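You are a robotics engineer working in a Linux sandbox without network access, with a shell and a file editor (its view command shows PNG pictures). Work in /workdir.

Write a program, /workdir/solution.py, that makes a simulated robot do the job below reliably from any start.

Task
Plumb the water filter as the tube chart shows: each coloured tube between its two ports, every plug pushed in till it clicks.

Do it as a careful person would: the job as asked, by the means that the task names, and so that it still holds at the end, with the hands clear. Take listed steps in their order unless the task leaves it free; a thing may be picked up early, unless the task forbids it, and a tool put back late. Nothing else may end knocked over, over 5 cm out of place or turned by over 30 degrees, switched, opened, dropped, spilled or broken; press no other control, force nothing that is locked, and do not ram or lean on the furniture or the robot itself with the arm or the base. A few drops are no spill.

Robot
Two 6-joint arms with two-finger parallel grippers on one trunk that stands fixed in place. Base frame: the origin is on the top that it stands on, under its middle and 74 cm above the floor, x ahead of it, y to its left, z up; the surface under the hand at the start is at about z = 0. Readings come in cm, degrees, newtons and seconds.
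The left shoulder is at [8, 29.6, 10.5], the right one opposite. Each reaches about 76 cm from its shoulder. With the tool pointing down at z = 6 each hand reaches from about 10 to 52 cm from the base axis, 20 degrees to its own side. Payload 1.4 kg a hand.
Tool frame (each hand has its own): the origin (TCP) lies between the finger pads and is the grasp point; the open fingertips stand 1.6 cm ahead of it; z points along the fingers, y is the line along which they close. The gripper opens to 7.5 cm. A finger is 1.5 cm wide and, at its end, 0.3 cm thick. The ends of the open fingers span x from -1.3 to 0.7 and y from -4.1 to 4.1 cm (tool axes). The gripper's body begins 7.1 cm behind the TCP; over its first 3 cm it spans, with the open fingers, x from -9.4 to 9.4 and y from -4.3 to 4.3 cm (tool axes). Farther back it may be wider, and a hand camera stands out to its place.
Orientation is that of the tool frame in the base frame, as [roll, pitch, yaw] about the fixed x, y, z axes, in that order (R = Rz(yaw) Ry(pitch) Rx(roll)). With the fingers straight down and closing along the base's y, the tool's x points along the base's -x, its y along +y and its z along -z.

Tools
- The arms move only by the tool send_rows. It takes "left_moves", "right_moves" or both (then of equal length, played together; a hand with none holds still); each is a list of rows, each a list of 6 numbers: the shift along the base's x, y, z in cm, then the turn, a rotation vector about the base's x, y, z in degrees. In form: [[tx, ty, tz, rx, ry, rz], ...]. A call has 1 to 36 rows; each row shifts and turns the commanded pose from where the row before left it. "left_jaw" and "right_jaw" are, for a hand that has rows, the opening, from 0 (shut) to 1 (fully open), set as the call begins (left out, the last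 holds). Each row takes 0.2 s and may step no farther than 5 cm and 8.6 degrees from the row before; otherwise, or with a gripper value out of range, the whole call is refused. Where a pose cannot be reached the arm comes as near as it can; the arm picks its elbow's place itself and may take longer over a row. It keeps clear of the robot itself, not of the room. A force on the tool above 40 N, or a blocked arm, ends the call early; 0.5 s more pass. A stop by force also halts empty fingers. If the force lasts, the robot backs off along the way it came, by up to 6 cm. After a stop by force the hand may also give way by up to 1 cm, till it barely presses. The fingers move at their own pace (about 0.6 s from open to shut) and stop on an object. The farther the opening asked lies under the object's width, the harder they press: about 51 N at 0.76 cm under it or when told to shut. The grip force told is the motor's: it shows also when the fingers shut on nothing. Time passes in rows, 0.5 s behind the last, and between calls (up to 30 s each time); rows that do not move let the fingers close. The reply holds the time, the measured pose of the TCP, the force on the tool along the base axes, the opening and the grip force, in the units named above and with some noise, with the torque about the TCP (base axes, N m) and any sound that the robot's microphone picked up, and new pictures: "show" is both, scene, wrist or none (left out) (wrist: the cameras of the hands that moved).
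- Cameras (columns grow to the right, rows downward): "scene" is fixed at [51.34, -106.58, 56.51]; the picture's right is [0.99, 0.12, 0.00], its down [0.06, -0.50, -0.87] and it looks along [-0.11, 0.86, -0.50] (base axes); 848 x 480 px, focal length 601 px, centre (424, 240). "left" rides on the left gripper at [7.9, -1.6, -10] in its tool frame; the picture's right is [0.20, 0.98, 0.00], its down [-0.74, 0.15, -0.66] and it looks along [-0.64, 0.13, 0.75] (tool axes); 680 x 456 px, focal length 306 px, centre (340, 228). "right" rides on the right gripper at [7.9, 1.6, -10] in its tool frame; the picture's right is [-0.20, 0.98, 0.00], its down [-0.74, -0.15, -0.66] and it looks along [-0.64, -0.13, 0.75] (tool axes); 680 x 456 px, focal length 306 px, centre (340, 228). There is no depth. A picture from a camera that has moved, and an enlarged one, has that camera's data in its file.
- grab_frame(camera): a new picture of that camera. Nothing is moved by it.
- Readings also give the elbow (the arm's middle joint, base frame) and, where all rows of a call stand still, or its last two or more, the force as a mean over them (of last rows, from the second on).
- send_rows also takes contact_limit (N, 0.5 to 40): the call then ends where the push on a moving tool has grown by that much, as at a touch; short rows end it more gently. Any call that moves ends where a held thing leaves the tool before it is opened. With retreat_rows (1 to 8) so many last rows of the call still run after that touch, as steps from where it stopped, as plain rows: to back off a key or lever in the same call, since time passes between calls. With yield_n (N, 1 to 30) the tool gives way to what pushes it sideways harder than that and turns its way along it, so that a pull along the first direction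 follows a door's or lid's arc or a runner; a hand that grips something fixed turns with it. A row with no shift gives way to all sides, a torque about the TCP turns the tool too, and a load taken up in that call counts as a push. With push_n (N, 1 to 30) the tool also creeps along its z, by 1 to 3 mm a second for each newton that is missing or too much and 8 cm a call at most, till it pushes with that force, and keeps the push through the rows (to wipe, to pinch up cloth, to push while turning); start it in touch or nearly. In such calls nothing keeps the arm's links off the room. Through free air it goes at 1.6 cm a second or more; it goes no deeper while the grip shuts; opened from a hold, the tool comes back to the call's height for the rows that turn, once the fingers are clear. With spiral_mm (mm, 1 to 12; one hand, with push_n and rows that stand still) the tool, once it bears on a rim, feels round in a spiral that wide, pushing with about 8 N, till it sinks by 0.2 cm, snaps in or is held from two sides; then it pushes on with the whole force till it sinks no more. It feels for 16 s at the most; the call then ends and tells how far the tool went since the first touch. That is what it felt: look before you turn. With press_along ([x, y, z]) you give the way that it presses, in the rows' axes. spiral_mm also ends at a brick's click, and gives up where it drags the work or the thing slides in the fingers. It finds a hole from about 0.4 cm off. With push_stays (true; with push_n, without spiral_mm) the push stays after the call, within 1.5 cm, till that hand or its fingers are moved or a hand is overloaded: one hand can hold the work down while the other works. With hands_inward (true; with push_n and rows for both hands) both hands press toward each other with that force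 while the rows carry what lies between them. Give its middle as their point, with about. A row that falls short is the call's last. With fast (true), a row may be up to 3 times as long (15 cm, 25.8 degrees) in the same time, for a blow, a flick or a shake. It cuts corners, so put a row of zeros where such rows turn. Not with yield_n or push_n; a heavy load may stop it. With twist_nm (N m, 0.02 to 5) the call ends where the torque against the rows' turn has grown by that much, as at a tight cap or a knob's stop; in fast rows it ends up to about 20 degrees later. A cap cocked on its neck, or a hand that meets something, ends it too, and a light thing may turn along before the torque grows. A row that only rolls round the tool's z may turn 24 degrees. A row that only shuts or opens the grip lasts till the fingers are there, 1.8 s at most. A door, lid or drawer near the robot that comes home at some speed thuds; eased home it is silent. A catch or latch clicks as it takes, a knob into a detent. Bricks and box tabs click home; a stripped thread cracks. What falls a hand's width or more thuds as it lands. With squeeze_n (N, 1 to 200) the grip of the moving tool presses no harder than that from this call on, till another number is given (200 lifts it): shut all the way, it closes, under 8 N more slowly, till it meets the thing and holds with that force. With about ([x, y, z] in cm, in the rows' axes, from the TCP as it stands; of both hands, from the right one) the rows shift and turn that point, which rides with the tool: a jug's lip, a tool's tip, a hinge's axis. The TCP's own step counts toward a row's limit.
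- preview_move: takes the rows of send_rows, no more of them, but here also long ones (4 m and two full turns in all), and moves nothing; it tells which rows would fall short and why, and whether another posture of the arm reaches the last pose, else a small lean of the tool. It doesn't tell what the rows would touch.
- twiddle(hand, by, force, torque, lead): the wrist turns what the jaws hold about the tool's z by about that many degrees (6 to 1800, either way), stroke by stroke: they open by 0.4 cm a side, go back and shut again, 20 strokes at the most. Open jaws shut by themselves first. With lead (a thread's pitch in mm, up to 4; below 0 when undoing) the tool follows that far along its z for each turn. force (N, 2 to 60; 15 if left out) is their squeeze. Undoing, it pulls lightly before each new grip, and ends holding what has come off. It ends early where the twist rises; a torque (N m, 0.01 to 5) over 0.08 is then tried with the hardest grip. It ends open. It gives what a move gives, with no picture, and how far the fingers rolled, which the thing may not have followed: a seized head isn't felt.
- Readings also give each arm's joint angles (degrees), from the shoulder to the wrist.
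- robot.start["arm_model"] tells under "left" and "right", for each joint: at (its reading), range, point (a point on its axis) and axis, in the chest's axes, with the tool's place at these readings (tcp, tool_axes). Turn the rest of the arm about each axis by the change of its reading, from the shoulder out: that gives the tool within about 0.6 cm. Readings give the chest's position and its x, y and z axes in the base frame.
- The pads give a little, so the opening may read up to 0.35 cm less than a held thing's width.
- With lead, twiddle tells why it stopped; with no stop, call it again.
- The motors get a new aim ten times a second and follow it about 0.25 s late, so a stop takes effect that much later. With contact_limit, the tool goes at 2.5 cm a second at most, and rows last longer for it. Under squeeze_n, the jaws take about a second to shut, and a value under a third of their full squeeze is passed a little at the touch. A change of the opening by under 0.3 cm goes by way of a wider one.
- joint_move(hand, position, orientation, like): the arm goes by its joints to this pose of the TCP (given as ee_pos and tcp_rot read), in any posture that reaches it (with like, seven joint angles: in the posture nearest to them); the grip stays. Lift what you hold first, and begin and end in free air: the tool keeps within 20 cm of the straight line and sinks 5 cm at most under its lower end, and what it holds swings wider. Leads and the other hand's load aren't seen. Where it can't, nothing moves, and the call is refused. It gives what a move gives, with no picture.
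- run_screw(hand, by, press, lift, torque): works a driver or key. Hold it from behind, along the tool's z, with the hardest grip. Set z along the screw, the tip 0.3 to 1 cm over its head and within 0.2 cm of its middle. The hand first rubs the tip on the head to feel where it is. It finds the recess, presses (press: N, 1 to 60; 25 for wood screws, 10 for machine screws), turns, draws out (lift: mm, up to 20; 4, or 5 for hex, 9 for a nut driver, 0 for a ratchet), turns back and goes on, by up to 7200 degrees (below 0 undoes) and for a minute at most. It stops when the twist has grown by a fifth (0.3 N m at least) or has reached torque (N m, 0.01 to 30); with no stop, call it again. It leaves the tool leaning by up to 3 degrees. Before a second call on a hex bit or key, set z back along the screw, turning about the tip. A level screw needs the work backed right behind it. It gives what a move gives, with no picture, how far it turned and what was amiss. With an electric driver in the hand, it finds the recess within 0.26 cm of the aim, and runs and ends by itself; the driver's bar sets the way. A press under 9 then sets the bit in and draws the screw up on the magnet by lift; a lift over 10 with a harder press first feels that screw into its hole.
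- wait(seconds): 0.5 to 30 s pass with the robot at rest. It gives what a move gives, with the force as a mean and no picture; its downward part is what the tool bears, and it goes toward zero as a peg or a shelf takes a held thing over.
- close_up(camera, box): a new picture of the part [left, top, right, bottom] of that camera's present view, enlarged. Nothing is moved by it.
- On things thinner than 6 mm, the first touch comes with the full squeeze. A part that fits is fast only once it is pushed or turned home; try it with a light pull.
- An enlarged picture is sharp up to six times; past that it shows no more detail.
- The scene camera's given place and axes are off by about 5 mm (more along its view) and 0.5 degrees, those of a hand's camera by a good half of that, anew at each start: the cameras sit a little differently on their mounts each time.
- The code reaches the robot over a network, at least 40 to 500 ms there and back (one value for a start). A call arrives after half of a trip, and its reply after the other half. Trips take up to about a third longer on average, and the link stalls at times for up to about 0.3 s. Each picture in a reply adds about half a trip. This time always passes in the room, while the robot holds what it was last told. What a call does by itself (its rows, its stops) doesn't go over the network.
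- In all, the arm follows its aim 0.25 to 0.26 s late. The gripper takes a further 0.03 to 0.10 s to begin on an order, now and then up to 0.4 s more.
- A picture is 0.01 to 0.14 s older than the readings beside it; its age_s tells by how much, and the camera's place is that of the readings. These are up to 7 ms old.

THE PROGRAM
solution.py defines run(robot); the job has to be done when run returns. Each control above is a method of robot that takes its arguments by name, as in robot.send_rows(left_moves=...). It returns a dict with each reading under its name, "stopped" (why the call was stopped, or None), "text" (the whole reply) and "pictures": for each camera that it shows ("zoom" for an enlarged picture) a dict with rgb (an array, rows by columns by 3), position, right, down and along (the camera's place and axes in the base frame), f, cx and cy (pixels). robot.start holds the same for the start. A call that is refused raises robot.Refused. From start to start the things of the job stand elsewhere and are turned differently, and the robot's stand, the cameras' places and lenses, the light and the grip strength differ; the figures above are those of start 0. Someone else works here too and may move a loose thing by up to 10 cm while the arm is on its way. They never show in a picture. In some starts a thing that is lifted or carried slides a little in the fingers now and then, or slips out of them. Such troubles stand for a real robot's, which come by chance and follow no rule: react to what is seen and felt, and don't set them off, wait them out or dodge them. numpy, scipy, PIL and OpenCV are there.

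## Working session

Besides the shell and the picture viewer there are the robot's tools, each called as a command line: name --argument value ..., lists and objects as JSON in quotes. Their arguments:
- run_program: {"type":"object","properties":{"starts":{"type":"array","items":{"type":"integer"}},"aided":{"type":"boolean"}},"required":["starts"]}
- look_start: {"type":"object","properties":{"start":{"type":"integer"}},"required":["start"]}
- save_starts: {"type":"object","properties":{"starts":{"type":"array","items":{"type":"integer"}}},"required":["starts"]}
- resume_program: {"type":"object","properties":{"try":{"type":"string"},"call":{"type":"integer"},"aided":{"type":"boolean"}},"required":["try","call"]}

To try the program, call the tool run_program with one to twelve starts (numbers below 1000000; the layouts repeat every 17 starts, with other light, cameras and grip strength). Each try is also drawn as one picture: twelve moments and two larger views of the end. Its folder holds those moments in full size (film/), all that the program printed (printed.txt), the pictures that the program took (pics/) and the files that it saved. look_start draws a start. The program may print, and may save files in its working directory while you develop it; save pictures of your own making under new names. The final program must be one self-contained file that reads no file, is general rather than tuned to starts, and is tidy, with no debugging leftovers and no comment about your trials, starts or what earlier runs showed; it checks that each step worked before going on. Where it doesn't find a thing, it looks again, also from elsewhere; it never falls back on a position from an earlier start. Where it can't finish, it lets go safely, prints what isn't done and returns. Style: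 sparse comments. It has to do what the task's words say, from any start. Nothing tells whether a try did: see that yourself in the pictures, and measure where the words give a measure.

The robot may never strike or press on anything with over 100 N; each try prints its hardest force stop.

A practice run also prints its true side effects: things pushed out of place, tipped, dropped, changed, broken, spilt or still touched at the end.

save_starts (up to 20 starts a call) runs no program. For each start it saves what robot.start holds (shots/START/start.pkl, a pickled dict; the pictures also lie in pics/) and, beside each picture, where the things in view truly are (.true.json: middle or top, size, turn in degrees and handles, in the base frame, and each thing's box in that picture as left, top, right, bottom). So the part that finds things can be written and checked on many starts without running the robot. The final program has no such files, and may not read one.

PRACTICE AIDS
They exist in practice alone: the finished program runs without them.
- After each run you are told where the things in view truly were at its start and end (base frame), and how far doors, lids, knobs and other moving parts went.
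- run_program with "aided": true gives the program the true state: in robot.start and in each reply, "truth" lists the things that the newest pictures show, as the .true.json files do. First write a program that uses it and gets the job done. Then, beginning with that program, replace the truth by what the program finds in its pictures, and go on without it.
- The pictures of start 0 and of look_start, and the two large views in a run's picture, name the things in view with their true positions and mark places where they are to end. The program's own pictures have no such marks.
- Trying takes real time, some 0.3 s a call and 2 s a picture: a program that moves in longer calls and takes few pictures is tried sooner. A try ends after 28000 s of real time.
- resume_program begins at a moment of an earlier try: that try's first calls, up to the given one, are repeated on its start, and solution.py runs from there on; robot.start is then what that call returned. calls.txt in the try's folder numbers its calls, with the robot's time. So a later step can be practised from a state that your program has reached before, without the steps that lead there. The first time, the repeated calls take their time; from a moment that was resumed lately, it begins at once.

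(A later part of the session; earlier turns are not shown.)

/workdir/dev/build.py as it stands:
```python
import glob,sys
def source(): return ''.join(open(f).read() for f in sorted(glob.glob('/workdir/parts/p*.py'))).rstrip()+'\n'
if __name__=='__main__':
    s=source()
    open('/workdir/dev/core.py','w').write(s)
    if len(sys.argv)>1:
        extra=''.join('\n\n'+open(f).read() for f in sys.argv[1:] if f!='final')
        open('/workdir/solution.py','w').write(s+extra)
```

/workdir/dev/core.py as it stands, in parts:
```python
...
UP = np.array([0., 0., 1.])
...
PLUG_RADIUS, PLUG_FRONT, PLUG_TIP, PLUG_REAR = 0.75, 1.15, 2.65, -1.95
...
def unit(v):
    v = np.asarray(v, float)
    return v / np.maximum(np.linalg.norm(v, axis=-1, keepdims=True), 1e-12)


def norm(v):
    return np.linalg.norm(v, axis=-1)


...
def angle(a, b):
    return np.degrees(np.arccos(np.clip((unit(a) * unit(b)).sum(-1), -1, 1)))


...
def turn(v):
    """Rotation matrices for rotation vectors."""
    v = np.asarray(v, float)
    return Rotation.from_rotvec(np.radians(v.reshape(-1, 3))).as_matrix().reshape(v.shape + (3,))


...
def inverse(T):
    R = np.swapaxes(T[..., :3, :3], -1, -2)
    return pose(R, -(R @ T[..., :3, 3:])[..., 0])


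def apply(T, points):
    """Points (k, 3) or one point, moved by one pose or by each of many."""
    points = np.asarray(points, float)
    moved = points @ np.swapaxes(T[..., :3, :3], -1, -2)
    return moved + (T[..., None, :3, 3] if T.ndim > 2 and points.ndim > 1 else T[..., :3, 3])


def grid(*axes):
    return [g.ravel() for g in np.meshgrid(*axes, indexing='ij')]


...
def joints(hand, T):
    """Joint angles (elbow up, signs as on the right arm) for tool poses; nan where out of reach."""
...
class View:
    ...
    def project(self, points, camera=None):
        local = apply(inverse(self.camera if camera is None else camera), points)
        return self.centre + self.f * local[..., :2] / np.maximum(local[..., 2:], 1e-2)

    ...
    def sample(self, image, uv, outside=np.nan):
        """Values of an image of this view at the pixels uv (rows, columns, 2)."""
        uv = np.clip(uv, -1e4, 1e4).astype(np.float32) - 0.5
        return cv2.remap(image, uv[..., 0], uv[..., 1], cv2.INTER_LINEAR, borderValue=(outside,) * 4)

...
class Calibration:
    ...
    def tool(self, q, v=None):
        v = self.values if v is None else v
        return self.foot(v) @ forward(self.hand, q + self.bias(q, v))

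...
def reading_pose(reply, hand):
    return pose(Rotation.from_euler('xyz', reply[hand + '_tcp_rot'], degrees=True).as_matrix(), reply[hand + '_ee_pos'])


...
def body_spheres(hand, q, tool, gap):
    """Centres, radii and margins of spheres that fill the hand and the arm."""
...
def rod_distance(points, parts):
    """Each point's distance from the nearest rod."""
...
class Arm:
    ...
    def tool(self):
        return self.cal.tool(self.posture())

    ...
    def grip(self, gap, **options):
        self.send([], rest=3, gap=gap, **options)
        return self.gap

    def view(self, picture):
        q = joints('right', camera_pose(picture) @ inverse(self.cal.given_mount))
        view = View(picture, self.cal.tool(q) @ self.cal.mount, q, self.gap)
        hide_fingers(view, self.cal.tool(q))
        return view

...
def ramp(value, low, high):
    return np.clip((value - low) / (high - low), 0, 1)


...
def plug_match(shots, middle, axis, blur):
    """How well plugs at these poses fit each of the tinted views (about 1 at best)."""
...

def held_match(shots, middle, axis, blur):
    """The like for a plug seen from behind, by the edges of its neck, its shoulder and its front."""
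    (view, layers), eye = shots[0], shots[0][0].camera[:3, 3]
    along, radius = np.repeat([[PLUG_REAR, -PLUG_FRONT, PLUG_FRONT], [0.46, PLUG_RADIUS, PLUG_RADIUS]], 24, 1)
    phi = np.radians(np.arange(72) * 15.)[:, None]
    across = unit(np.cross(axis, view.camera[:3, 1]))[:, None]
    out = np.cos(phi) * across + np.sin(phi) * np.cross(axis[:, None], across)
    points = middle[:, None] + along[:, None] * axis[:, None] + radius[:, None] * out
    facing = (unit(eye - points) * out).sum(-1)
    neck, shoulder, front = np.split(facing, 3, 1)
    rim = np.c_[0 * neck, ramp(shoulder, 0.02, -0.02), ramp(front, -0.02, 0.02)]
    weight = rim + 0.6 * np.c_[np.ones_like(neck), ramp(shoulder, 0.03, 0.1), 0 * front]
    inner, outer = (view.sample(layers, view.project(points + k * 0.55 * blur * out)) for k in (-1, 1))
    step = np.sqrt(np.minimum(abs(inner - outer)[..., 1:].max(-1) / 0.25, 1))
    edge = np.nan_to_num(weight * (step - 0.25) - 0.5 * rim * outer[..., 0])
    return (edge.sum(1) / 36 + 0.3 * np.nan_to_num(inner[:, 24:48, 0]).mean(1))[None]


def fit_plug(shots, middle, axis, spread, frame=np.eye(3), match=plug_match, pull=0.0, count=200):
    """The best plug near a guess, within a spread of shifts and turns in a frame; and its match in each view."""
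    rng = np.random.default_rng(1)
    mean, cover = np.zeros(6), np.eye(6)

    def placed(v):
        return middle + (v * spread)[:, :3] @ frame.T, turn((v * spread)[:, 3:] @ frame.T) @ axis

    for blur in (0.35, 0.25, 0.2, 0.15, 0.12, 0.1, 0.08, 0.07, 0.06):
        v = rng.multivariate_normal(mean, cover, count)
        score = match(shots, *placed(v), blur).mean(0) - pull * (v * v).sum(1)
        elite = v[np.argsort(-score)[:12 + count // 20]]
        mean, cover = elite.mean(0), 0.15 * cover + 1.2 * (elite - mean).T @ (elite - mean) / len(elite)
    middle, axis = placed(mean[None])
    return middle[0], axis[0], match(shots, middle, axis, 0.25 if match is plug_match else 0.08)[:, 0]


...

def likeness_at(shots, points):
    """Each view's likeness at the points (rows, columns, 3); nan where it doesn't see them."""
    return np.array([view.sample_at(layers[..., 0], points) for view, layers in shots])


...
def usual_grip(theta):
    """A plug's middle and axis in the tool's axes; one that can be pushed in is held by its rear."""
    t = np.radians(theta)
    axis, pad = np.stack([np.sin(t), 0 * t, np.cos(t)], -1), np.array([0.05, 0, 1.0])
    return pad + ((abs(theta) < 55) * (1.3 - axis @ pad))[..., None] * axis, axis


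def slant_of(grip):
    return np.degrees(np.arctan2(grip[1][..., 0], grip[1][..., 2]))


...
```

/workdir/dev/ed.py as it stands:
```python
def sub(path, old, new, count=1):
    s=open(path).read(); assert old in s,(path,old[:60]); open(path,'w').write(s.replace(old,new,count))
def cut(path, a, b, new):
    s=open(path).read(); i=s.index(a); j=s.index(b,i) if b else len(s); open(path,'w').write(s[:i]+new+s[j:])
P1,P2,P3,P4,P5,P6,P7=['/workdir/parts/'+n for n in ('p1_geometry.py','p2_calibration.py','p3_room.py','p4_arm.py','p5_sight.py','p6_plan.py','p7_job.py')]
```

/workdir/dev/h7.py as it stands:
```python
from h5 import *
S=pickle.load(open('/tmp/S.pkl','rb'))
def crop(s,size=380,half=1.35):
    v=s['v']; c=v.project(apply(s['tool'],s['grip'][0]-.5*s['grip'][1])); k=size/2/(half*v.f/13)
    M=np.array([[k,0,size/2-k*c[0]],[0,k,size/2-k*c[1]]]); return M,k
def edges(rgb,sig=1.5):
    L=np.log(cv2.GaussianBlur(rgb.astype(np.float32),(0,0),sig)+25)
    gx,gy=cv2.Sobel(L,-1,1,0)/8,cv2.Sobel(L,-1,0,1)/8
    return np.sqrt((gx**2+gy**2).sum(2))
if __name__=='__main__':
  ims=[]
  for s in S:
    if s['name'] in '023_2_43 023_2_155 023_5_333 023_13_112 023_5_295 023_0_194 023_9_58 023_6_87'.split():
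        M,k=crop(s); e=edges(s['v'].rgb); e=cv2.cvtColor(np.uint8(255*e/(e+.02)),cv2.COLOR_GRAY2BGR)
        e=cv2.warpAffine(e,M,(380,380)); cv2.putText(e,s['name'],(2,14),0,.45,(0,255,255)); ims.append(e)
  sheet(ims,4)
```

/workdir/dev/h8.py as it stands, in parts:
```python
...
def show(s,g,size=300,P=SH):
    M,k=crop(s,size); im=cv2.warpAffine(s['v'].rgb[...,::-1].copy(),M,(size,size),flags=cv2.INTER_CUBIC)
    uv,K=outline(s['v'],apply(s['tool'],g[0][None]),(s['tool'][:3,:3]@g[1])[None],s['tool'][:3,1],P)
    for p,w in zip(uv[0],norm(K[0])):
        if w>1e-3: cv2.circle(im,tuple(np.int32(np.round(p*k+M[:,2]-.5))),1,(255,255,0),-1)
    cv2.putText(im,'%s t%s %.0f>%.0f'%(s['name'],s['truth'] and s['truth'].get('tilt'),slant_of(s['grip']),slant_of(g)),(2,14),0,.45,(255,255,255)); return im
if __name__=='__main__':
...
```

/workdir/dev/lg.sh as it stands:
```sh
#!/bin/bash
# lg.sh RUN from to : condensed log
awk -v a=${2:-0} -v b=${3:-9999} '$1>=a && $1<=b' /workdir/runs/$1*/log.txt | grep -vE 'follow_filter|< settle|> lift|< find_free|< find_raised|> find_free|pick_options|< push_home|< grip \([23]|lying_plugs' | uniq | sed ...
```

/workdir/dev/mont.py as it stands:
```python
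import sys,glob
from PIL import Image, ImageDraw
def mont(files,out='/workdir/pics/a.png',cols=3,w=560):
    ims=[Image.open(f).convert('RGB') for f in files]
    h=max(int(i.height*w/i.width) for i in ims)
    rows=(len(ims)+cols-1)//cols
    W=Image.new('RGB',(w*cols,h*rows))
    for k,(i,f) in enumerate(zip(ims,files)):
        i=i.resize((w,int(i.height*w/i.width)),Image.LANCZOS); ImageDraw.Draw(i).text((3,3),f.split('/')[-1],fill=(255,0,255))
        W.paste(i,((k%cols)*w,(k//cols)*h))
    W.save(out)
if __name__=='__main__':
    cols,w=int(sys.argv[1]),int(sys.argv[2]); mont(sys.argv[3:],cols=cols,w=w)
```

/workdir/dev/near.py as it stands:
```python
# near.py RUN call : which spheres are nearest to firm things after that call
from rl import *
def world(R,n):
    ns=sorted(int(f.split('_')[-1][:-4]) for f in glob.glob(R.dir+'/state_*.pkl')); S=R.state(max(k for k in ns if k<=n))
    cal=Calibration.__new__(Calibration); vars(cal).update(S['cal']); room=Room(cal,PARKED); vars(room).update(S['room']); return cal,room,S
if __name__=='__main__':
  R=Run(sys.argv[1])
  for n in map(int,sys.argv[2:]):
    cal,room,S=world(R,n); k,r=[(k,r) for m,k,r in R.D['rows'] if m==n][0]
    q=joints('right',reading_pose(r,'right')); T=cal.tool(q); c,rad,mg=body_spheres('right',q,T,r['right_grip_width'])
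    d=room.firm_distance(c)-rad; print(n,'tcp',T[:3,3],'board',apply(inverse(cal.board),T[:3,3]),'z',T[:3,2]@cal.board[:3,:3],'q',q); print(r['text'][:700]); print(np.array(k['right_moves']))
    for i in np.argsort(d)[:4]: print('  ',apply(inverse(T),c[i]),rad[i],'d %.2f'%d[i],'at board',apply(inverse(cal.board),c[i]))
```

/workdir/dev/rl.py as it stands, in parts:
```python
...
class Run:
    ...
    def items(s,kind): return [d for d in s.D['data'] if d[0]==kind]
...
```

```bash
cd /workdir/dev; python3 - <<'E'
from ed import *
cut(P5,'def held_match(','def fit_plug(','')
cut(P5,'def fit_plug(','def likeness_at(','''def fit_plug(shots, middle, axis, spread, frame=np.eye(3), pull=0.0):
    """The best plug near a guess, within a spread of shifts and turns in a frame; and its match in each view."""
    rng = np.random.default_rng(1)
    mean, cover = np.zeros(6), np.eye(6)

    def placed(v):
        return middle + (v * spread)[:, :3] @ frame.T, turn((v * spread)[:, 3:] @ frame.T) @ axis

    for blur in (0.35, 0.25, 0.2, 0.15, 0.12, 0.1, 0.08, 0.07, 0.06):
        v = rng.multivariate_normal(mean, cover, 200)
        elite = v[np.argsort(pull * (v * v).sum(1) - plug_match(shots, *placed(v), blur).mean(0))[:22]]
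        mean, cover = elite.mean(0), 0.15 * cover + 1.2 * (elite - mean).T @ (elite - mean) / len(elite)
    middle, axis = placed(mean[None])
    return middle[0], axis[0], plug_match(shots, middle, axis, 0.25)[:, 0]


def sharp_edges(view):
    """Two layers with the cosine and sine of twice the direction of each sharp edge, strong or faint."""
    size = view.f / 1480
    light = np.log(view.rgb.astype(np.float32) + 25)
    light = 3 * light - 2 * light.mean(2, keepdims=True)
    light = cv2.GaussianBlur(light, (0, 0), 1.2 * size) - cv2.GaussianBlur(light, (0, 0), 4 * size)
    slope = (cv2.Sobel(light, -1, 1, 0) + 1j * cv2.Sobel(light, -1, 0, 1)) * size / 8
    energy = (abs(slope) ** 2).sum(2)
    edges = (slope ** 2).sum(2) / (cv2.GaussianBlur(energy, (0, 0), 3 * size) + 0.3 * energy + 1e-4)
    return np.dstack([edges.real, edges.imag]).astype(np.float32)


def rim_pattern(view, middle, axis, closing):
    """Pixels on the rims of plugs seen from behind between the fingers, and the edges to be expected there."""
    along, radius = np.repeat([[PLUG_REAR, PLUG_REAR, -1.19, 1.09], [0.42, 0.48, 0.745, 0.745]], 36, 1)
    phi = np.radians(np.arange(144) * 10.)[:, None]
    across = unit(np.cross(axis, closing))[:, None]
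    out = np.cos(phi) * across + np.sin(phi) * np.cross(axis[:, None], across)
    points = middle[:, None] + along[:, None] * axis[:, None] + radius[:, None] * out
    bore, neck, shoulder, front = np.split((unit(view.camera[:3, 3] - points) * out).sum(-1), 4, 1)
    weight = np.c_[0.7 + 0 * bore, 1 + 0 * neck, ramp(shoulder, 0.015, -0.015) + 0.4 * ramp(shoulder, 0.02, 0.06),
                   ramp(front, -0.015, 0.015)] * (abs(np.sin(phi[:, 0])) * radius < 0.63) / 36
    uv = view.project(points)
    x, y = unit(view.project(points + 0.01 * np.cross(axis[:, None], out)) - uv).transpose(2, 0, 1)
    return uv, weight[..., None] * np.stack([y * y - x * x, -2 * x * y], -1)


def held_plug(view, tool, grip):
    """How a plug sits in the fingers (middle and axis in the tool's axes), and how well that matches."""
    R, pivot = tool[:3, :3], grip[0] - 1.2 * grip[1]
    ways = np.array([np.cross([0, 1, 0], grip[1]), [0, 1, 0], unit(pivot - apply(inverse(tool), view.camera[:3, 3]))])
    scale = view.project(apply(tool, pivot + ways[:2])) - view.project(apply(tool, pivot))
    edges, best = sharp_edges(view), np.zeros(5)

    def placed(v):
        axis = turn(v[:, 3:] @ ways[1::-1]) @ grip[1]
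        return pivot + v[:, :3] @ ways + 1.2 * axis, axis

    for size, counts in ((1, (18, 9, 1, 14, 0)), (0.4, (3, 3, 2, 3, 3)), (0.2, (2, 2, 2, 2, 2))):
        steps = [size * step * np.arange(-n, n + 1) for step, n in zip((0.033, 0.033, 0.5, 1.5, 1.5), counts)]
        shifts, poses = np.stack(grid(*steps[:2], 0, 0, 0), 1), best + np.stack(grid(0, 0, *steps[2:]), 1)
        middle, axis = placed(poses)
        blurred = cv2.GaussianBlur(edges, (0, 0), (0.6 + 1.4 * size) * view.f / 1480)
        match = np.array([np.einsum('spk,pk->s', view.sample(blurred, uv + (shifts[:, :2] @ scale)[:, None], 0), pattern)
                          for uv, pattern in zip(*rim_pattern(view, apply(tool, middle), axis @ R.T, R[:, 1]))])
        tried = (poses[:, None] + shifts).reshape(-1, 5)
        k = (match.ravel() - 0.02 * ((tried / [0.3, 0.15, 0.6, 8, 2]) ** 2).sum(1)).argmax()
        best = tried[k]
    return tuple(part[0] for part in placed(best[None])), match.ravel()[k]


''')
E
python3 build.py; cat > h11.py <<'E'
from h7 import *
import time
def show(s,g,size=300):
    M,k=crop(s,size); im=cv2.warpAffine(s['v'].rgb[...,::-1].copy(),M,(size,size),flags=cv2.INTER_CUBIC)
    uv,K=rim_pattern(s['v'],apply(s['tool'],g[0][None]),(s['tool'][:3,:3]@g[1])[None],s['tool'][:3,1])
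    for p,w in zip(uv[0],norm(K[0])):
        if w>1e-3: cv2.circle(im,tuple(np.int32(np.round(p*k+M[:,2]-.5))),1,(255,255,0),-1)
    cv2.putText(im,'%s t%s %.0f>%.0f'%(s['name'],s['truth'] and s['truth'].get('tilt'),slant_of(s['grip']),slant_of(g)),(2,14),0,.45,(255,255,255)); return im
if __name__=='__main__':
    cv2.setNumThreads(1); t=time.time(); E=[]
    for s in S:
        g,sc=held_plug(s['v'],s['tool'],s['grip']); ax=s['tool'][:3,:3]@g[1]; dz=apply(s['tool'],g[0])[2]-.35-s['truth']['centre'][2]
        E.append((angle(ax,-UP)-s['truth']['tilt'],dz,sc))
        if abs(E[-1][0])>.9 or abs(dz)>.25 or sc<1: print(s['name'],'th %.0f>%.1f'%(slant_of(s['grip']),slant_of(g)),g[0]-s['grip'][0],'sc %.2f'%sc,'tilt %.1f true %s dz %.2f'%(angle(ax,-UP),s['truth']['tilt'],dz))
    print((time.time()-t)/len(S),np.mean(E,0),np.std(E,0))
E
python3 h11.py; ./lg.sh 023_start2 270 300
```

```text
023_6_87 th -35>-42.7 [0.21 0.1  0.01] sc 1.43 tilt 7.5 true 7 dz 0.33
0.8947737028724269 [-0.08  0.05  1.48] [0.38 0.09 0.12]
 271 600 < grip (0) = 1.33 
 272 604 > seat (yellow 9 340.00 1.50)
 273 604 < sight_hole (yellow 9) = [42.05 -29.55 6.1 ] off [0.01 -0.18 0. ] 
 274 604 < held_plug = (([-0.42 0.04 1.4 ] [-0.63 -0.02 0.78]) 0.58) from [-0.4 0. 1.4] th -40.0 -> -39.1 [40.5, -32.7, 9.7] y75 t0 [25.5, -22.4, 7.4] y76 t3 
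 277 610 < depth = 1.06 f -0.19 s -0.09 F [1.02, 0.52, 5.61] w 1.33 
 278 612 ! ['heard: snap'] F [0.7, -0.3, 21.0] at [41.43, -30.57, 7.7]
 278 612 < depth = 1.93 f -0.32 s -0.13 F [-0.29, -0.61, 21.59] w 1.33 
 279 614 < depth = 1.40 f 0.07 s -0.04 F [-1.6, 0.58, -7.3] w 1.33 
 282 619 == step green [] cpu 100 real 1085
 283 630 < travel ([45.72 23.74 84.85 74.33 69.76 27.21]) 
 284 630 < first_ports = {-1:(1.51 8 320.00)} 
 284 630 > take (green ([17.04 1.81 0.75] [-0.09 -1. 0. ] 0.96) 95.00 0.00 (([22.23 1.34 0.75] [-0.09 -1. 0. ] 0.96)))
 285 638 < travel ([71.62 19.48 92.62 62.55 90.21 -15.24] 3.40) 
 286 638 confirm ([17.09 1.78 0.75] [-0.08 -1. 0. ] [0.93]) | [17.5, 0.9, 0.8] y168 t90 [22.7, 0.4, 0.8] y0 t90
 291 645 < grip (0) = 1.32 
 292 648 > lay_down (green [13.77 9.33 2.08])
 293 654 < travel ([76.69 8.72 92.5 60.33 101.9 104.25]) 
 297 661 == step green [] cpu 108 real 1143
 298 663 < travel ([80.27 3.02 106.75 55.36 101.46 98.44]) 
 299 663 > take (green ([13.61 9.76 0.75] [-0.9 0.43 0. ] 0.91) 65.00 0.00 (([11.16 1.39 0.75] [-0.99 0.15 0. ] 0.91)))
 300 669 < travel ([62.46 28.75 88.2 63.64 66.32 85.87] 3.40) 
```

```bash
cd /workdir/dev; W=150 ./lg.sh 023_start2 240 266; python3 - <<'E'
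from near import *
R=Run('023_start2')
for n,k,r in R.D['rows']:
    if 252<=n<=262: print(n,r['right_ee_pos'],r['right_tcp_rot'],r.get('right_mean force'),r['right_torque'],r['right_grip_width'],np.array(k['right_moves']).sum(0))
for n in sorted(R.vs):
    if 235<n<330:
        T=R.vs[n][5]; T=T['things'] if isinstance(T,dict) else T
        print(n,[(t['name'][:3],t['centre'],t.get('tilt')) for t in T if 'plug' in t['name'] and t['centre'][2]>3 and t['name'][:3] in('yel','ora')])
E
```

```text
 240 547 < travel ([-33.89 -11.29 131.16 80.38 51.54 59.96]) 
 240 547 > seat (yellow 2 350.00 3.50)
 241 547 < sight_hole (yellow 2) = [25.54 -21.15 6.1 ] off [-0.01 0.05 -0. ] 
 242 547 < held_plug = (([-0.22 0.01 1.61] [-0.78 -0.01 0.63]) 0.58) from [-0.31 0. 1.53] th -44.6 -> -51.2 [28.9, -26.7, 10.1] y79 t10 [24.9, -26.0, 
 246 555 < depth = 0.42 f -0.18 s -0.02 F [0.57, -0.52, 8.48] w 1.28 
 248 559 < depth = 0.41 f 0.01 s 0.01 F [-0.21, -1.51, 9.37] w 1.28 
 251 565 < depth = 0.80 f -0.41 s -0.03 F [0.29, 1.25, 7.88] w 1.28 
 252 567 > take_anew ([25.5 -21.35 6.1 ] 350.00)
 258 576 < grip (0) = 1.33 
 259 578 ! ['heard: snap'] F [-0.9, 10.5, 33.4] at [24.73, -22.18, 7.11]
 259 578 < depth = 2.63 f -0.54 s -0.29 F [-1.29, 11.78, 33.51] w 1.32 
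 260 580 < depth = 1.53 f -0.24 s 0.07 F [-0.06, 2.99, 3.71] w 1.32 
 263 585 == step yellow [(2)] cpu 96 real 1018
 263 585 > find_raised (yellow [[29.74 -22.16 8.6 ]
 264 587 < travel ([-40.07 -21.02 140.75 80.39 55.88 47.22]) 
 266 590 < travel ([-34.94 -1.61 121.14 68.25 64.22 93.23]) 
252 [24.68, -22.85, 8.21] [-179.9, -47.3, 79.6] [-2.26, 6.77, 30.37] [-2.63, 0.08, -1.04] 1.27 [ -1.03  -2.01  -4.53 -10.92   2.65   2.77]
253 [24.89, -22.76, 8.9] [179.8, -49.0, 79.3] [-1.2, 1.45, 4.53] [-0.71, 0.05, -0.12] 1.28 [ 1.65  2.96  6.29 17.55 -4.32 -4.7 ]
254 [24.94, -22.76, 8.92] [179.4, -49.1, 79.6] [-0.21, 0.47, 3.22] [-0.39, 0.07, -0.02] 2.19 [0. 0. 0. 0. 0. 0.]
255 [25.22, -22.51, 8.89] [178.5, -49.9, 79.6] [-0.09, -1.63, 5.28] [-0.62, 0.08, 0.0] 2.19 [ 0.01  0.41 -0.38  0.11  0.36 -0.3 ]
256 [25.1, -22.2, 8.7] [179.0, -50.0, 79.6] [0.59, -0.66, 5.92] [-0.65, 0.04, 0.02] 2.24 [-0.27  0.16 -0.35 -0.57  1.08  0.39]
257 [25.05, -22.22, 8.67] [179.2, -49.9, 79.5] [0.27, 1.33, 5.51] [-0.57, 0.03, -0.02] 2.24 [-0.15 -0.15 -0.16 -0.73  0.78  0.01]
258 [25.0, -22.14, 8.64] [179.6, -49.9, 79.2] [-0.1, -1.15, 5.67] [-0.35, 0.0, 0.22] 1.33 [0. 0. 0. 0. 0. 0.]
259 [24.73, -22.18, 7.11] [-178.5, -45.9, 78.5] [-1.29, 11.78, 33.51] [-2.69, -0.06, -0.94] 1.32 [ -2.19  -3.61  -7.48 -21.16   5.87   5.35]
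260 [25.07, -22.13, 8.16] [179.2, -49.0, 79.6] [-0.06, 2.99, 3.71] [-1.11, 0.09, 0.03] 1.32 [ 2.67  4.11  8.83 26.   -7.2  -6.77]
261 [25.01, -22.16, 8.1] [179.6, -48.9, 79.5] [-0.49, 5.92, 10.72] [-1.73, 0.04, -0.29] 1.32 [-0.49 -0.5  -1.81 -4.84  1.33  1.43]
262 [24.69, -22.01, 8.13] [-179.1, -49.3, 78.6] [-0.9, 3.29, 8.52] [-0.89, 0.02, -0.16] 3.01 [0. 0. 0. 0. 0. 0.]
241 [('ora', [26.2, -14.9, 7.0], 3), ('ora', [42.6, -22.9, 6.9], 1), ('yel', [28.9, -26.8, 10.1], 10), ('yel', [24.9, -26.0, 12.2], 1)]
242 [('ora', [26.2, -14.9, 7.0], 3), ('ora', [42.6, -22.9, 6.9], 1), ('yel', [28.9, -26.7, 10.1], 10), ('yel', [24.9, -26.0, 12.2], 1)]
265 [('ora', [25.9, -15.4, 7.0], 3), ('ora', [42.3, -23.2, 6.9], 2), ('yel', [29.3, -25.3, 5.4], 10), ('yel', [25.4, -22.3, 7.4], 1)]
267 [('ora', [25.9, -15.4, 7.0], 3), ('ora', [42.3, -23.2, 6.9], 2), ('yel', [29.3, -25.3, 5.4], 10), ('yel', [25.4, -22.3, 7.4], 1)]
269 [('ora', [25.9, -15.4, 7.0], 3), ('ora', [42.3, -23.2, 6.9], 2), ('yel', [29.3, -25.3, 5.4], 10), ('yel', [25.4, -22.3, 7.4], 1)]
273 [('ora', [25.9, -15.4, 7.0], 3), ('ora', [42.3, -23.2, 6.9], 2), ('yel', [40.5, -32.7, 9.7], 0), ('yel', [25.5, -22.4, 7.4], 3)]
274 [('ora', [25.9, -15.4, 7.0], 3), ('ora', [42.3, -23.2, 6.9], 2), ('yel', [40.5, -32.7, 9.7], 0), ('yel', [25.5, -22.4, 7.4], 3)]
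284 [('ora', [25.9, -15.4, 7.0], 3), ('ora', [42.3, -23.2, 6.9], 2), ('yel', [42.0, -30.2, 6.9], 2), ('yel', [25.5, -22.4, 7.4], 4)]
286 [('ora', [25.9, -15.4, 7.0], 3), ('ora', [42.3, -23.2, 6.9], 2), ('yel', [42.0, -30.2, 6.9], 2), ('yel', [25.5, -22.4, 7.4], 4)]
299 [('ora', [25.9, -15.4, 7.0], 3), ('ora', [42.3, -23.2, 6.9], 2), ('yel', [42.0, -30.2, 6.9], 2), ('yel', [25.5, -22.4, 7.4], 4)]
301 [('ora', [25.9, -15.4, 7.0], 3), ('ora', [42.3, -23.2, 6.9], 2), ('yel', [42.0, -30.2, 6.9], 2), ('yel', [25.5, -22.4, 7.4], 4)]
312 [('ora', [25.9, -15.4, 7.0], 3), ('ora', [42.3, -23.2, 6.9], 2), ('yel', [42.0, -30.2, 6.9], 2), ('yel', [25.5, -22.4, 7.4], 4)]
314 [('ora', [25.9, -15.4, 7.0], 3), ('ora', [42.3, -23.2, 6.9], 2), ('yel', [42.0, -30.2, 6.9], 2), ('yel', [25.5, -22.4, 7.4], 4)]
321 [('ora', [25.9, -15.4, 7.0], 3), ('ora', [42.3, -23.2, 6.9], 2), ('yel', [42.0, -30.2, 6.9], 2), ('yel', [25.5, -22.4, 7.4], 4)]
322 [('ora', [25.9, -15.4, 7.0], 3), ('ora', [42.3, -23.2, 6.9], 2), ('yel', [42.0, -30.2, 6.9], 2), ('yel', [25.5, -22.4, 7.4], 4)]
```

```bash
cd /workdir/dev; W=230 ./lg.sh 023_start2 72 112; echo; W=230 ./lg.sh 023_start5 14 52; cat pv.py | head -20
```

```text
 72 191 == step orange [] cpu 50 real 308
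 73 195 < travel ([59.07 28.16 90.87 40.42 125.96 -85.13]) 
 74 195 < first_ports = {1:(2.92 1 0.00) -1:(2.10 10 0.00)} 
 74 195 > take (orange ([49.16 0.79 0.75] [0.11 -0.99 0. ] 1.01) 120.00 7.50 (([43.99 0.3 0.75] [0.1 -0.99 0. ] 1.00)))
 75 204 < travel ([31.55 45.83 53.87 59.67 67.85 -64.02] 3.40) 
 76 204 confirm ([49.15 0.79 0.75] [0.08 -1. -0. ] [0.78]) | [44.4, -0.7, 0.8] y175 t90 [49.5, -0.2, 0.8] y16 t90
 79 209 < grip (0) = 1.32 
 80 212 > lay_down (orange [27.05 -57.6 2.06])
 81 218 < travel ([-58.72 6.41 94.48 62.44 67.46 -57.09]) 
 85 225 == step orange [] cpu 57 real 355
 86 228 < travel ([-46.82 8.46 97.21 67.38 87.48 -63.74]) 
 88 231 < travel ([-34.2 15.06 89.54 72.23 83.76 -54.3 ]) 
 89 231 > take (orange ([33.78 -47.91 0.75] [-0.81 0.58 0. ] 0.91) 100.00 0.00 (([39.7 -52.42 0.43])))
 90 237 < travel ([-32.78 14.36 100.24 55.75 93.16 0.56] 3.40) 
 91 237 confirm ([34.04 -48.09 0.75] [-0.82 0.57 0. ] [0.88]) | [41.9, -41.4, 1.7] y-157 t90 [33.1, -48.4, 0.8] y-128 t90
 96 244 < grip (0) = 0.02 
 96 244 x take the fingers missed its plug
 96 244 > let_go (orange)
 98 248 == step orange [] cpu 61 real 391
 99 250 < travel ([-36.66 8.1 98.36 63.48 92.16 21.86]) 
 100 250 > take (orange ([34.6 -47.85 0.75] [-0.89 0.47 0. ] 0.91) 95.00 -7.50 (([42.89 -40.81 0.75] [-0.61 0.79 0. ] 0.77)))
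 101 256 < travel ([-35.14 21.31 91.41 63.6 84.65 -8.83] 3.40) 
 102 256 confirm ([34.39 -47.54 0.77] [-0.88 0.47 0. ] [0.91]) | [41.2, -40.4, 1.7] y-147 t90 [33.8, -48.2, 0.8] y-120 t90
 107 263 < grip (0) = 1.30 
 108 266 > lay_down (orange [38.18 -52.53 2.13])
 109 272 < travel ([-34.68 8.51 93.5 62.55 106.64 112.37]) 

 16 36 < calibrate = True [-0.01 -1.05 -0.16 0. -0.09 0.71 4.09 1.64 -2.88 -0.17 -0.27 0.09 0.15 0.1 0.07 0.02 0.14 0.45 0.41 33.91 -28.63 -5. ] 
 16 36 < read_chart = ([51.8 -30.72 0. ] {red:[0 11] orange:[1 10]}) 
 16 36 == step red [] cpu 29 real 115
 17 69 < travel ([-43.14 13.67 91.62 59.45 100.75 109.18]) 
 18 69 < first_ports = {1:(2.62 0 10.00) -1:(2.92 11 0.00)} 
 18 69 > take (red ([31.92 -58.6 0.75] [-0. 1. 0.] 0.82) 95.00 0.00 (([37.19 -58.69 0.75] [0.01 1. 0. ] 0.88)))
 19 84 < travel ([-50.28 30.42 77.25 63.35 92.36 42.39] 3.40) 
 20 84 confirm ([32.06 -58.94 0.75] [0.01 1. 0. ] [0.94]) | [34.4, -57.5, 0.8] y3 t90 [39.6, -57.5, 0.8] y175 t90
 23 89 < grip (0) = 1.29 
 24 92 > lay_down (red [11.99 -9.95 1.94])
 26 103 < travel ([79.9 -15.38 112.11 79.65 82.58 -107.33]) 
 30 111 == step red [] cpu 41 real 215
 31 113 < travel ([70.11 -20.89 121.14 72.98 78.57 -88.36]) 
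 32 113 > take (red ([12.06 -9.81 0.75] [0.99 0.14 0. ] 0.84) -45.00 0.00 (([12.56 -15.92 0.75] [1. 0.06 0. ] 0.90)))
 33 122 < travel ([100.8 -15.12 133.24 58.6 132.44 96.31] 3.40) 
 34 122 confirm ([12.07 -9.76 0.75] [0.99 0.16 0. ] [0.42]) | [14.7, -9.3, 0.8] y-70 t90 [15.3, -15.4, 0.8] y89 t90
 35 124 ! ["right hand out of reach, approached as far as the arm can: row 3 (row 3: the arm would meet the robot's body; short by 1.5 cm and 0.0 degrees)"] F [0.8, 0.8, 0.6] at [9.73, -7.44, 4.42]
 36 125 ! ["right hand out of reach, approached as far as the arm can: row 1 (row 1: the arm would meet the robot's body; short by 1.0 cm and 0.0 degrees)"] F [-0.1, -1.0, 0.5] at [9.73, -7.45, 4.24]
 37 126 ! ["right hand out of reach, approached as far as the arm can: row 1 (row 1: the arm would meet the robot's body; short by 1.0 cm and 0.0 degrees)"] F [-0.5, 0.7, 0.6] at [9.74, -7.46, 4.24]
 38 127 ! ["right hand out of reach, approached as far as the arm can: row 1 (row 1: the arm would meet the robot's body; short by 1.0 cm and 0.0 degrees)"] F [0.5, -0.4, 0.6] at [9.74, -7.46, 4.24]
 39 128 < grip (0) = 0.02 
 39 128 x take the fingers missed its plug
 39 128 > let_go (red)
 41 132 == step red [] cpu 43 real 238
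 42 137 < travel ([68.01 -21.03 121.57 73.4 96.62 94.7 ]) 
 43 137 > take (red ([12.68 -9.88 0.75] [0.99 0.11 0. ] 1.00) -45.00 0.00 (([13.18 -16.03 0.75] [1. 0.05 0. ] 0.96)))
 44 142 < travel ([98.98 -14.62 132.9 58.68 132.43 96.6 ] 3.40) 
 45 142 confirm ([12.77 -9.64 0.75] [0.99 0.15 0. ] [0.63]) | [14.7, -9.3, 0.8] y-70 t90 [15.3, -15.4, 0.8] y89 t90
 47 146 ! ["right hand out of reach, approached as far as the arm can: row 1 (row 1: the arm would meet the robot's body; short by 0.4 cm and 0.0 degrees)"] F [-0.1, 0.1, -0.1] at [10.44, -7.21, 2.5]
 50 150 < grip (0) = 1.30 
 52 159 < travel ([-12.54 24.85 89.55 68.46 43.94 82.34]) 
 52 159 > seat (red 11 0.00 3.50)
# pv.py RUN n n n : pictures of these calls, ports drawn, hidden part darkened
from rl import *
from mont import mont
R=Run(sys.argv[1]); fs=[]
B=flat_pose(*R.D['values'][19:])
for n in map(int,sys.argv[2:]):
    v=R.view(n); im=v.rgb[...,::-1].copy(); 
    cs,_=cv2.findContours(v.hidden,cv2.RETR_LIST,cv2.CHAIN_APPROX_NONE); cv2.drawContours(im,cs,-1,(255,255,0),1)
    P=apply(B,PORT_XYZ)
    for k,(u,p) in enumerate(zip(v.project(P),P)):
        if abs(u).max()<2000: cv2.circle(im,tuple(np.int32(u)),2,(255,0,255),-1); cv2.putText(im,'%d %.0f'%(k,angle(v.camera[:3,3]-p,UP)),tuple(np.int32(u+8)),0,.4,(255,0,255))
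    fs.append('/tmp/pv%d.png'%n); cv2.imwrite(fs[-1],im)
mont(fs,cols=2 if len(fs)<=4 else 3,w=680 if len(fs)<=4 else 520)
```

```bash
cd /workdir/dev; python3 pv.py 023_start2 87 89 91 100; python3 - <<'E'
from near import *
R=Run('023_start2')
for n,k,r in R.D['rows']:
    if 80<=n<=97 or 103<=n<=107:
        cal,room,S=world(R,n); T=cal.tool(joints('right',reading_pose(r,'right')))
        print(n,T[:3,3],r['right_tcp_rot'],r.get('right_mean force'),r['right_grip_width'],np.array(k['right_moves']).sum(0))
E
```

```text
80 [48.94  0.19 13.48] [-170.0, 28.4, -80.0] [-3.27, -1.96, -1.42] 1.32 [-0.1  -0.23 11.96 -0.02  0.04  0.01]
81 [ 27.3  -57.62  14.02] [-177.8, 27.4, -177.5] [0.63, -0.99, 0.21] 1.32 [-22.87 -57.8    0.3    2.47   9.32 -93.91]
82 [ 27.08 -57.51   2.89] [-176.9, 27.8, -177.6] [0.26, 0.05, 0.96] 1.31 [ -0.34  -0.1  -11.4   -0.38  -0.25  -0.34]
83 [ 27.04 -57.55   2.07] [-177.1, 27.8, -177.7] [0.43, 0.46, 1.03] 1.31 [-0.04 -0.08 -0.84  0.41  0.19  0.18]
84 [ 27.04 -57.55   2.07] [-177.1, 27.8, -177.7] [0.2, 0.37, 0.66] 2.61 [0. 0. 0. 0. 0. 0.]
85 [ 27.06 -57.58   7.51] [-178.0, 27.3, -178.1] [0.33, 0.58, -0.67] 2.61 [0.06 0.01 6.01 0.2  0.16 0.19]
86 [ 25.9  -54.98  11.41] [-174.7, 5.7, -162.6] [-0.94, -0.11, -0.96] 2.61 [-0.93  2.65  3.94 -6.55 21.21 14.4 ]
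88 [ 32.43 -49.39  11.17] [179.4, 6.5, -159.3] [-1.82, 1.01, -0.81] 2.61 [ 6.72  5.72 -0.54  6.37  0.9   3.53]
90 [ 33.73 -47.68   6.75] [-177.4, 9.7, 146.5] [0.19, -0.37, 0.19] 3.38 [  1.15   1.52  -4.46  -4.95  -2.91 -54.46]
92 [ 33.98 -47.84   2.51] [-177.0, 9.8, 147.3] [-0.97, 0.16, 0.37] 3.38 [ 0.19 -0.35 -4.29 -0.33  0.31  0.93]
93 [ 33.97 -47.93   2.43] [-177.0, 9.8, 147.4] [0.08, 0.25, 4.13] 3.38 [-0.05 -0.18 -0.74  0.05  0.18  0.2 ]
94 [ 33.96 -47.96   2.39] [-177.0, 9.8, 147.4] [0.11, 0.47, 9.06] 3.38 [-0.04 -0.09 -0.67  0.05  0.18  0.1 ]
95 [ 33.94 -48.06   2.36] [-177.1, 9.8, 147.8] [-1.56, 1.19, 11.87] 3.38 [-0.03 -0.06 -0.63  0.05  0.18  0.1 ]
96 [ 34.44 -48.58   2.83] [-176.6, 11.6, 148.3] [-1.14, 0.29, 12.35] 0.02 [0. 0. 0. 0. 0. 0.]
97 [ 34.12 -48.99   2.88] [-175.3, 12.0, 148.2] [-1.27, -0.23, 12.42] 2.99 [0. 0. 0. 0. 0. 0.]
103 [ 34.44 -47.69   2.71] [174.9, 4.5, 153.4] [-0.05, -0.15, 0.73] 3.42 [-0.16  0.42 -4.85  0.35  0.63  0.34]
104 [ 34.33 -47.63   2.15] [175.1, 4.3, 153.4] [-0.1, -0.91, 4.35] 3.42 [-0.15  0.05 -0.88 -0.28  0.28 -0.39]
105 [ 34.32 -47.63   2.15] [175.2, 4.6, 152.9] [0.46, -1.82, 6.25] 3.42 [-0.04 -0.01 -0.32 -0.19  0.01 -0.38]
106 [ 34.31 -47.62   2.14] [175.2, 4.7, 152.9] [0.09, -1.8, 7.83] 3.42 [-0.03 -0.01 -0.31  0.03  0.23  0.13]
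107 [ 34.64 -47.8    2.08] [175.0, 5.4, 153.0] [-0.18, -0.54, 6.69] 1.3 [0. 0. 0. 0. 0. 0.]
```

View /workdir/pics/a.png

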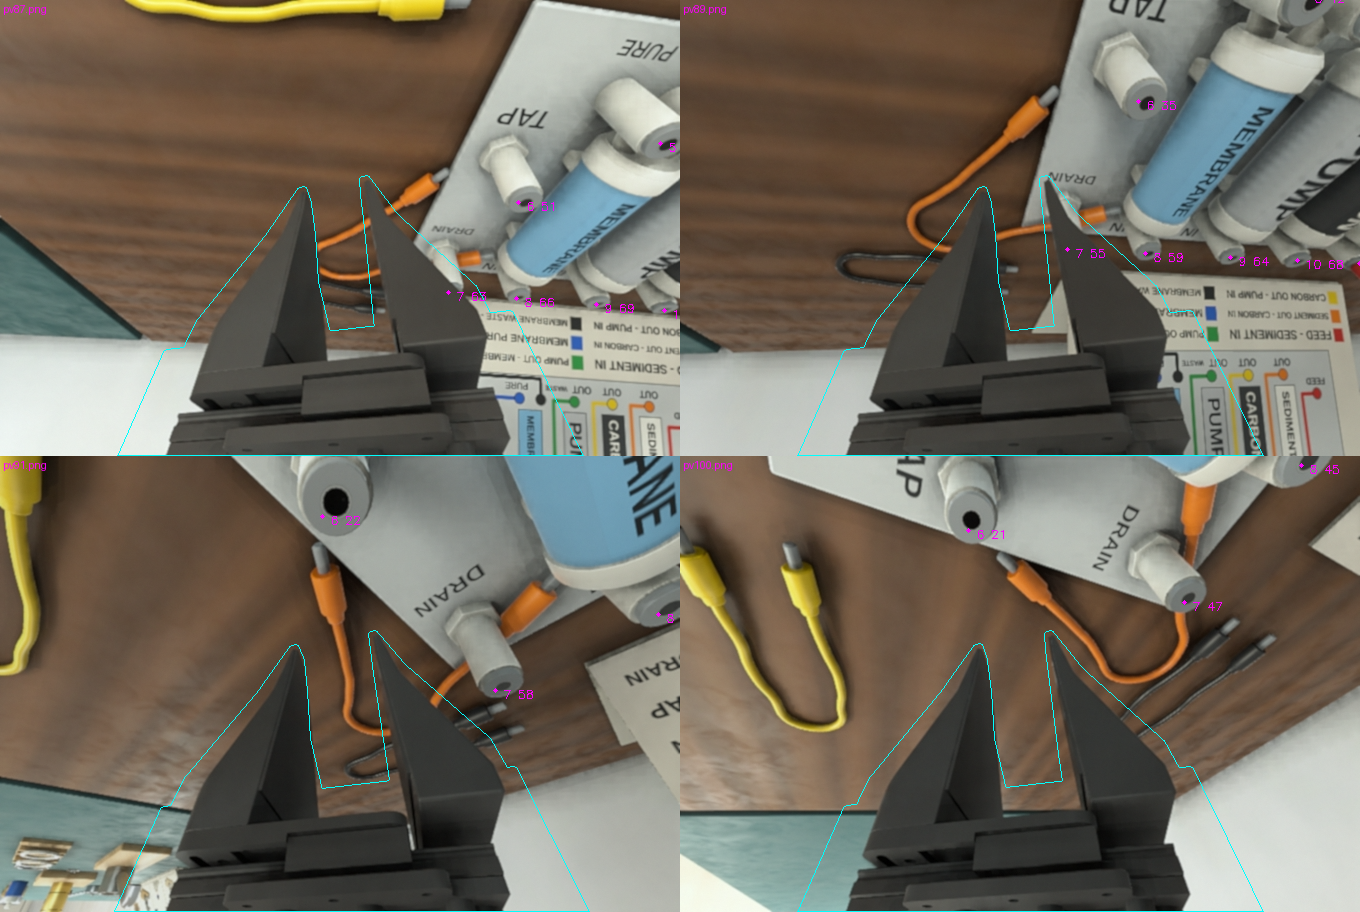

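```bash
cd /workdir/dev; python3 - <<'E'
from near import *
import re
R=Run('023_start5')
for n,k,r in R.D['rows']:
    if n in(35,38,47,48,49):
        cal,room,S=world(R,n); q=joints('right',reading_pose(r,'right')); T=cal.tool(q); c,rad,mg=body_spheres('right',q,T,r['right_grip_width'])
        d=rod_distance(c,room.robot)-rad; i=np.argsort(d)[:3]
        print(n,q,'body' in r['text'],[(c[j].round(1).tolist(),float(rad[j]),round(float(d[j]),1)) for j in i])
for d in sorted(glob.glob('/workdir/runs/02[23]*')):
    R=Run(os.path.basename(d)); L=open(d+'/log.txt').read().split('\n')
    print(d[14:],sum("robot's body" in l for l in L),sum("out of reach, app" in l for l in L))
    rows={n:r for n,k,r in R.D['rows']}
    for l in L:
        m=re.match(r'\s*(\d+).*> lay_down \((\w+)',l)
        if m:
            n=int(m[1]); col=m[2]; cal,room,S=world(R,n)
            rel=[k for k in sorted(rows) if k>n and rows[k]['right_grip_width']>2]
            if not rel: continue
            T=cal.tool(joints('right',reading_pose(rows[rel[0]],'right')))
            nx=[x for x in R.items('lying_plugs') if x[1]>n and x[3]==col and x[5]]
            th=[re.search(r'\) (-?[\d.]+) (-?[\d.]+) ',k) for k in L if '> take (' in k and int(k.split()[0])<=n][-1]
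            if nx:
                P=max(nx[:2],key=lambda x:len(x[5]))[5]; g=usual_grip(np.float64(th[1])); m0=apply(T,g[0]); a=unit(T[:3,:3]@g[1]*[1,1,0]); y=unit(T[:3,1]*[1,1,0])
                print('   ',n,col,'th',th[1],[('%.1f'%((p[0]-m0)@a),'%.1f'%((p[0]-m0)@y),'%.0f'%np.degrees(np.arctan2(p[1]@y,p[1]@a))) for p in sorted(P,key=lambda p:norm(p[0]-m0))])
E
```

```text
35 [101.24 -12.79 138.19  51.35 132.67  96.77] True [([-3.2, -10.4, 5.5], 2.0, 2.5), ([4.8, -7.8, 10.2], 1.6, 3.0), ([6.6, -7.7, 8.3], 1.3, 3.2)]
38 [101.23 -12.68 138.54  50.86 132.66  96.74] True [([-3.2, -10.5, 5.4], 2.0, 2.5), ([4.8, -7.9, 10.1], 1.6, 2.9), ([6.6, -7.7, 8.2], 1.3, 3.1)]
47 [ 99.22 -11.01 141.7   44.16 132.63  94.05] True [([-2.5, -10.3, 3.6], 2.0, 2.1), ([5.5, -7.7, 8.3], 1.6, 2.3), ([7.3, -7.5, 6.4], 1.3, 2.9)]
48 [ 98.91 -11.03 142.03  43.39 132.5   92.92] False [([-2.5, -10.4, 3.5], 2.0, 2.2), ([5.6, -7.7, 8.2], 1.6, 2.3), ([7.3, -7.6, 6.3], 1.3, 3.0)]
49 [ 98.94 -11.12 142.11  43.29 132.51  92.87] False [([-2.5, -10.4, 3.5], 2.0, 2.2), ([5.6, -7.7, 8.2], 1.6, 2.3), ([7.3, -7.6, 6.3], 1.3, 3.0)]
022_start2 0 0
    26 red th 110.00 [('-0.4', '0.1', '-4'), ('-0.9', '-5.8', '-7')]
    80 red th -45.00 [('0.6', '-0.0', '-1'), ('0.4', '-5.6', '-2')]
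    135 orange th -95.00 [('0.1', '-0.1', '0'), ('-0.2', '-5.8', '-4')]
    152 orange th -45.00 [('0.0', '-0.0', '0'), ('-0.1', '5.0', '1')]
022_start5 0 0
    37 red th 100.00 [('-0.4', '-0.0', '7'), ('-2.3', '7.3', '19')]
022_start6 0 0
022_start9 0 0
023_start0 0 0
    24 red th 110.00 [('-0.3', '-0.0', '1'), ('-0.7', '5.6', '3')]
    39 red th 90.00 [('-0.4', '0.4', '1'), ('-2.8', '10.1', '26')]
    118 orange th 105.00 [('-0.7', '-0.1', '-5'), ('-2.1', '-7.2', '-17')]
    212 yellow th 105.00 [('-0.5', '-0.1', '-3'), ('-2.0', '-7.9', '-18')]
023_start13 0 0
    52 red th 110.00 [('-0.9', '-0.7', '48'), ('-4.6', '2.3', '42')]
    67 red th 95.00 [('-0.1', '0.2', '-6'), ('-1.0', '-5.8', '-11')]
    203 orange th -95.00 [('-0.3', '-0.1', '5'), ('-0.8', '5.5', '8')]
023_start2 0 0
    26 red th 105.00 [('0.3', '-0.0', '-4'), ('-0.6', '-6.5', '-12')]
    80 orange th 120.00 [('-6.2', '9.6', '34')]
    108 orange th 95.00 [('-0.3', '0.1', '0'), ('-0.5', '5.6', '2')]
    225 yellow th 90.00 [('0.0', '-0.1', '-4'), ('-1.5', '-7.9', '-15')]
    292 green th 95.00 [('0.4', '-0.2', '-4'), ('-1.6', '-8.7', '-21')]
    305 green th 65.00 [('0.1', '-0.2', '-3'), ('-2.0', '-9.0', '-21')]
023_start5 5 5
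    24 red th 95.00 [('0.2', '-0.1', '2'), ('-0.4', '6.0', '7')]
    113 orange th 115.00 [('0.3', '0.2', '-1'), ('0.2', '-5.4', '-3')]
    129 orange th 90.00 [('-0.1', '-0.1', '3'), ('-1.4', '7.8', '16')]
    237 yellow th 90.00 [('0.2', '-0.1', '0'), ('-0.1', '5.4', '1')]
    313 green th 95.00 [('-0.2', '-0.4', '-1'), ('-0.5', '-6.0', '-3')]
023_start6 0 0
    33 red th 135.00 [('0.1', '-0.3', '-2'), ('0.3', '4.7', '-4')]
    47 red th -110.00 [('-0.0', '0.1', '2'), ('-0.2', '5.3', '2')]
    105 orange th 70.00 [('0.0', '0.1', '-1'), ('0.0', '-4.5', '1')]
023_start9 0 0
    26 red th 125.00 [('-0.3', '0.1', '2'), ('0.5', '-4.8', '6')]
    41 red th 90.00 [('0.3', '-0.2', '-3'), ('0.2', '7.5', '7')]
    149 orange th 120.00 [('-0.4', '0.0', '-3'), ('-0.9', '-6.2', '-7')]
    162 orange th 90.00 [('0.2', '0.1', '-5'), ('-1.3', '-7.0', '-14')]
```

```bash
cd /workdir; ls runs/005_start16 runs/009_start2 runs/010_start2; head -c 2500 runs/005_start16/printed.txt; python3 dev/mont.py 3 520 runs/005*/pics/013_zoom.png runs/005*/pics/015_zoom.png runs/005*/pics/017_zoom.png
```

```text
runs/005_start16:
calls.txt
film
film.png
log.pkl
pics
printed.txt
solution.py

runs/009_start2:
calls.txt
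film
film.png
log.pkl
pics
printed.txt
solution.py

runs/010_start2:
calls.txt
film
film.png
log.pkl
pics
printed.txt
solution.py
go [ 22.3 -54.9   7.8] err [-0.13 -0.17 -0.04] [-0.14  0.29  0.2 ] F [1.4, -2.7, 0.8] w 3.4 None []
go [ 22.3 -54.9   4.8] err [ 0.11 -0.11  0.48] [-0.46 -0.36 -0.2 ] F [0.0, -0.5, -0.6] w 3.4 None []
go [ 22.3 -54.9   2. ] err [-0.02  0.17 -0.07] [ 0.02 -0.2  -0.1 ] F [-0.9, 0.2, 4.0] w 3.4 None []
go [ 22.28 -54.73   1.93] err [ 0.09 -0.01 -0.02] [ 0.12 -0.19 -0.  ] F [-0.1, -0.1, 1.2] w 1.32 None []
go [ 22.3 -54.9   4.8] err [-0.05  0.22 -0.73] [ 0.97  0.32 -0.1 ] F [-1.1, 0.4, -0.6] w 1.32 None []
    {'name': 'yellow tube', 'centre': [21.7, -65.0, 1.1], 'corners': [[23.0, -57.0, 2.8], [17.5, -58.1, 0.7], [21.1, -71.3, 0.4], [24.7, -70.4, 1.0]], 'top_z': 2.8}
    {'name': 'yellow tube plug', 'centre': [17.1, -55.9, 0.7], 'size': [1.5, 1.4, 4.6], 'yaw': 11.0, 'tilt': 90, 'foot_top_z': [-0.1, 1.6]}
    {'name': 'yellow tube plug', 'centre': [22.7, -54.9, 2.8], 'size': [1.5, 1.4, 4.6], 'yaw': 143.0, 'tilt': 91, 'foot_top_z': [2.0, 3.6]}
go [ 22.3 -54.9   8.8] err [ 0.01  0.   -0.04] [0.3  0.04 0.2 ] F [-0.7, 2.3, -1.4] w 1.32 None []
    {'name': 'yellow tube', 'centre': [21.5, -65.1, 4.7], 'corners': [[23.1, -57.3, 7.5], [17.5, -58.1, 1.5], [20.6, -71.2, 4.2], [24.1, -70.7, 5.3]], 'top_z': 7.5}
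    {'name': 'yellow tube plug', 'centre': [17.1, -56.0, 0.9], 'size': [1.5, 1.4, 4.6], 'yaw': -27.0, 'tilt': 76, 'foot_top_z': [-0.6, 2.4]}
    {'name': 'yellow tube plug', 'centre': [22.8, -55.1, 7.5], 'size': [1.5, 1.4, 4.6], 'yaw': 177.0, 'tilt': 90, 'foot_top_z': [6.8, 8.3]}
go [ 22.3 -54.9  12.8] err [-0.03 -0.07  0.12] [-0.21  0.07  0.1 ] F [0.8, -1.3, -0.1] w 1.32 None []
    {'name': 'yellow tube', 'centre': [21.8, -65.6, 8.3], 'corners': [[23.0, -57.4, 11.7], [17.9, -59.8, 2.5], [21.1, -71.7, 8.5], [24.4, -70.9, 10.0]], 'top_z': 11.7}
    {'name': 'yellow tube plug', 'centre': [17.6, -57.9, 1.4], 'size': [1.5, 1.4, 4.6], 'yaw': -38.0, 'tilt': 59, 'foot_top_z': [-0.6, 3.4]}
    {'name': 'yellow tube plug', 'centre': [22.6, -55.3, 11.7], 'size': [1.5, 1.4, 4.6], 'yaw': -164.0, 'tilt': 90, 'foot_top_z': [11.0, 12.5]}
go [ 22.3 -60.9  16.8] err [0.14 0.21 0.1 ] [ 0.61 -0.02  0.04] F [0.2, -0.1, 0.3] w 1.32 None []
    {'name': 'yellow tube', 'centre': [21.8, -72.2, 15.9], 'corners': [[23.1, -63.2, 16.7], [23.1, -63.2, 16.7], [20.1, -77.2, 17.6], [23.2, -77.0, 19.8]], 'top_z': 19.8}
    {'name': 'yellow tube plug', 'centre': [19.1, -68.8, 5.0], 'size': [1.5, 1.4, 4.6], 'yaw': -52.0, 'tilt': 25, 'foot_top_z': [2.5, 7.5]}
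    {'name': 'yellow tube plug', 'cent
```

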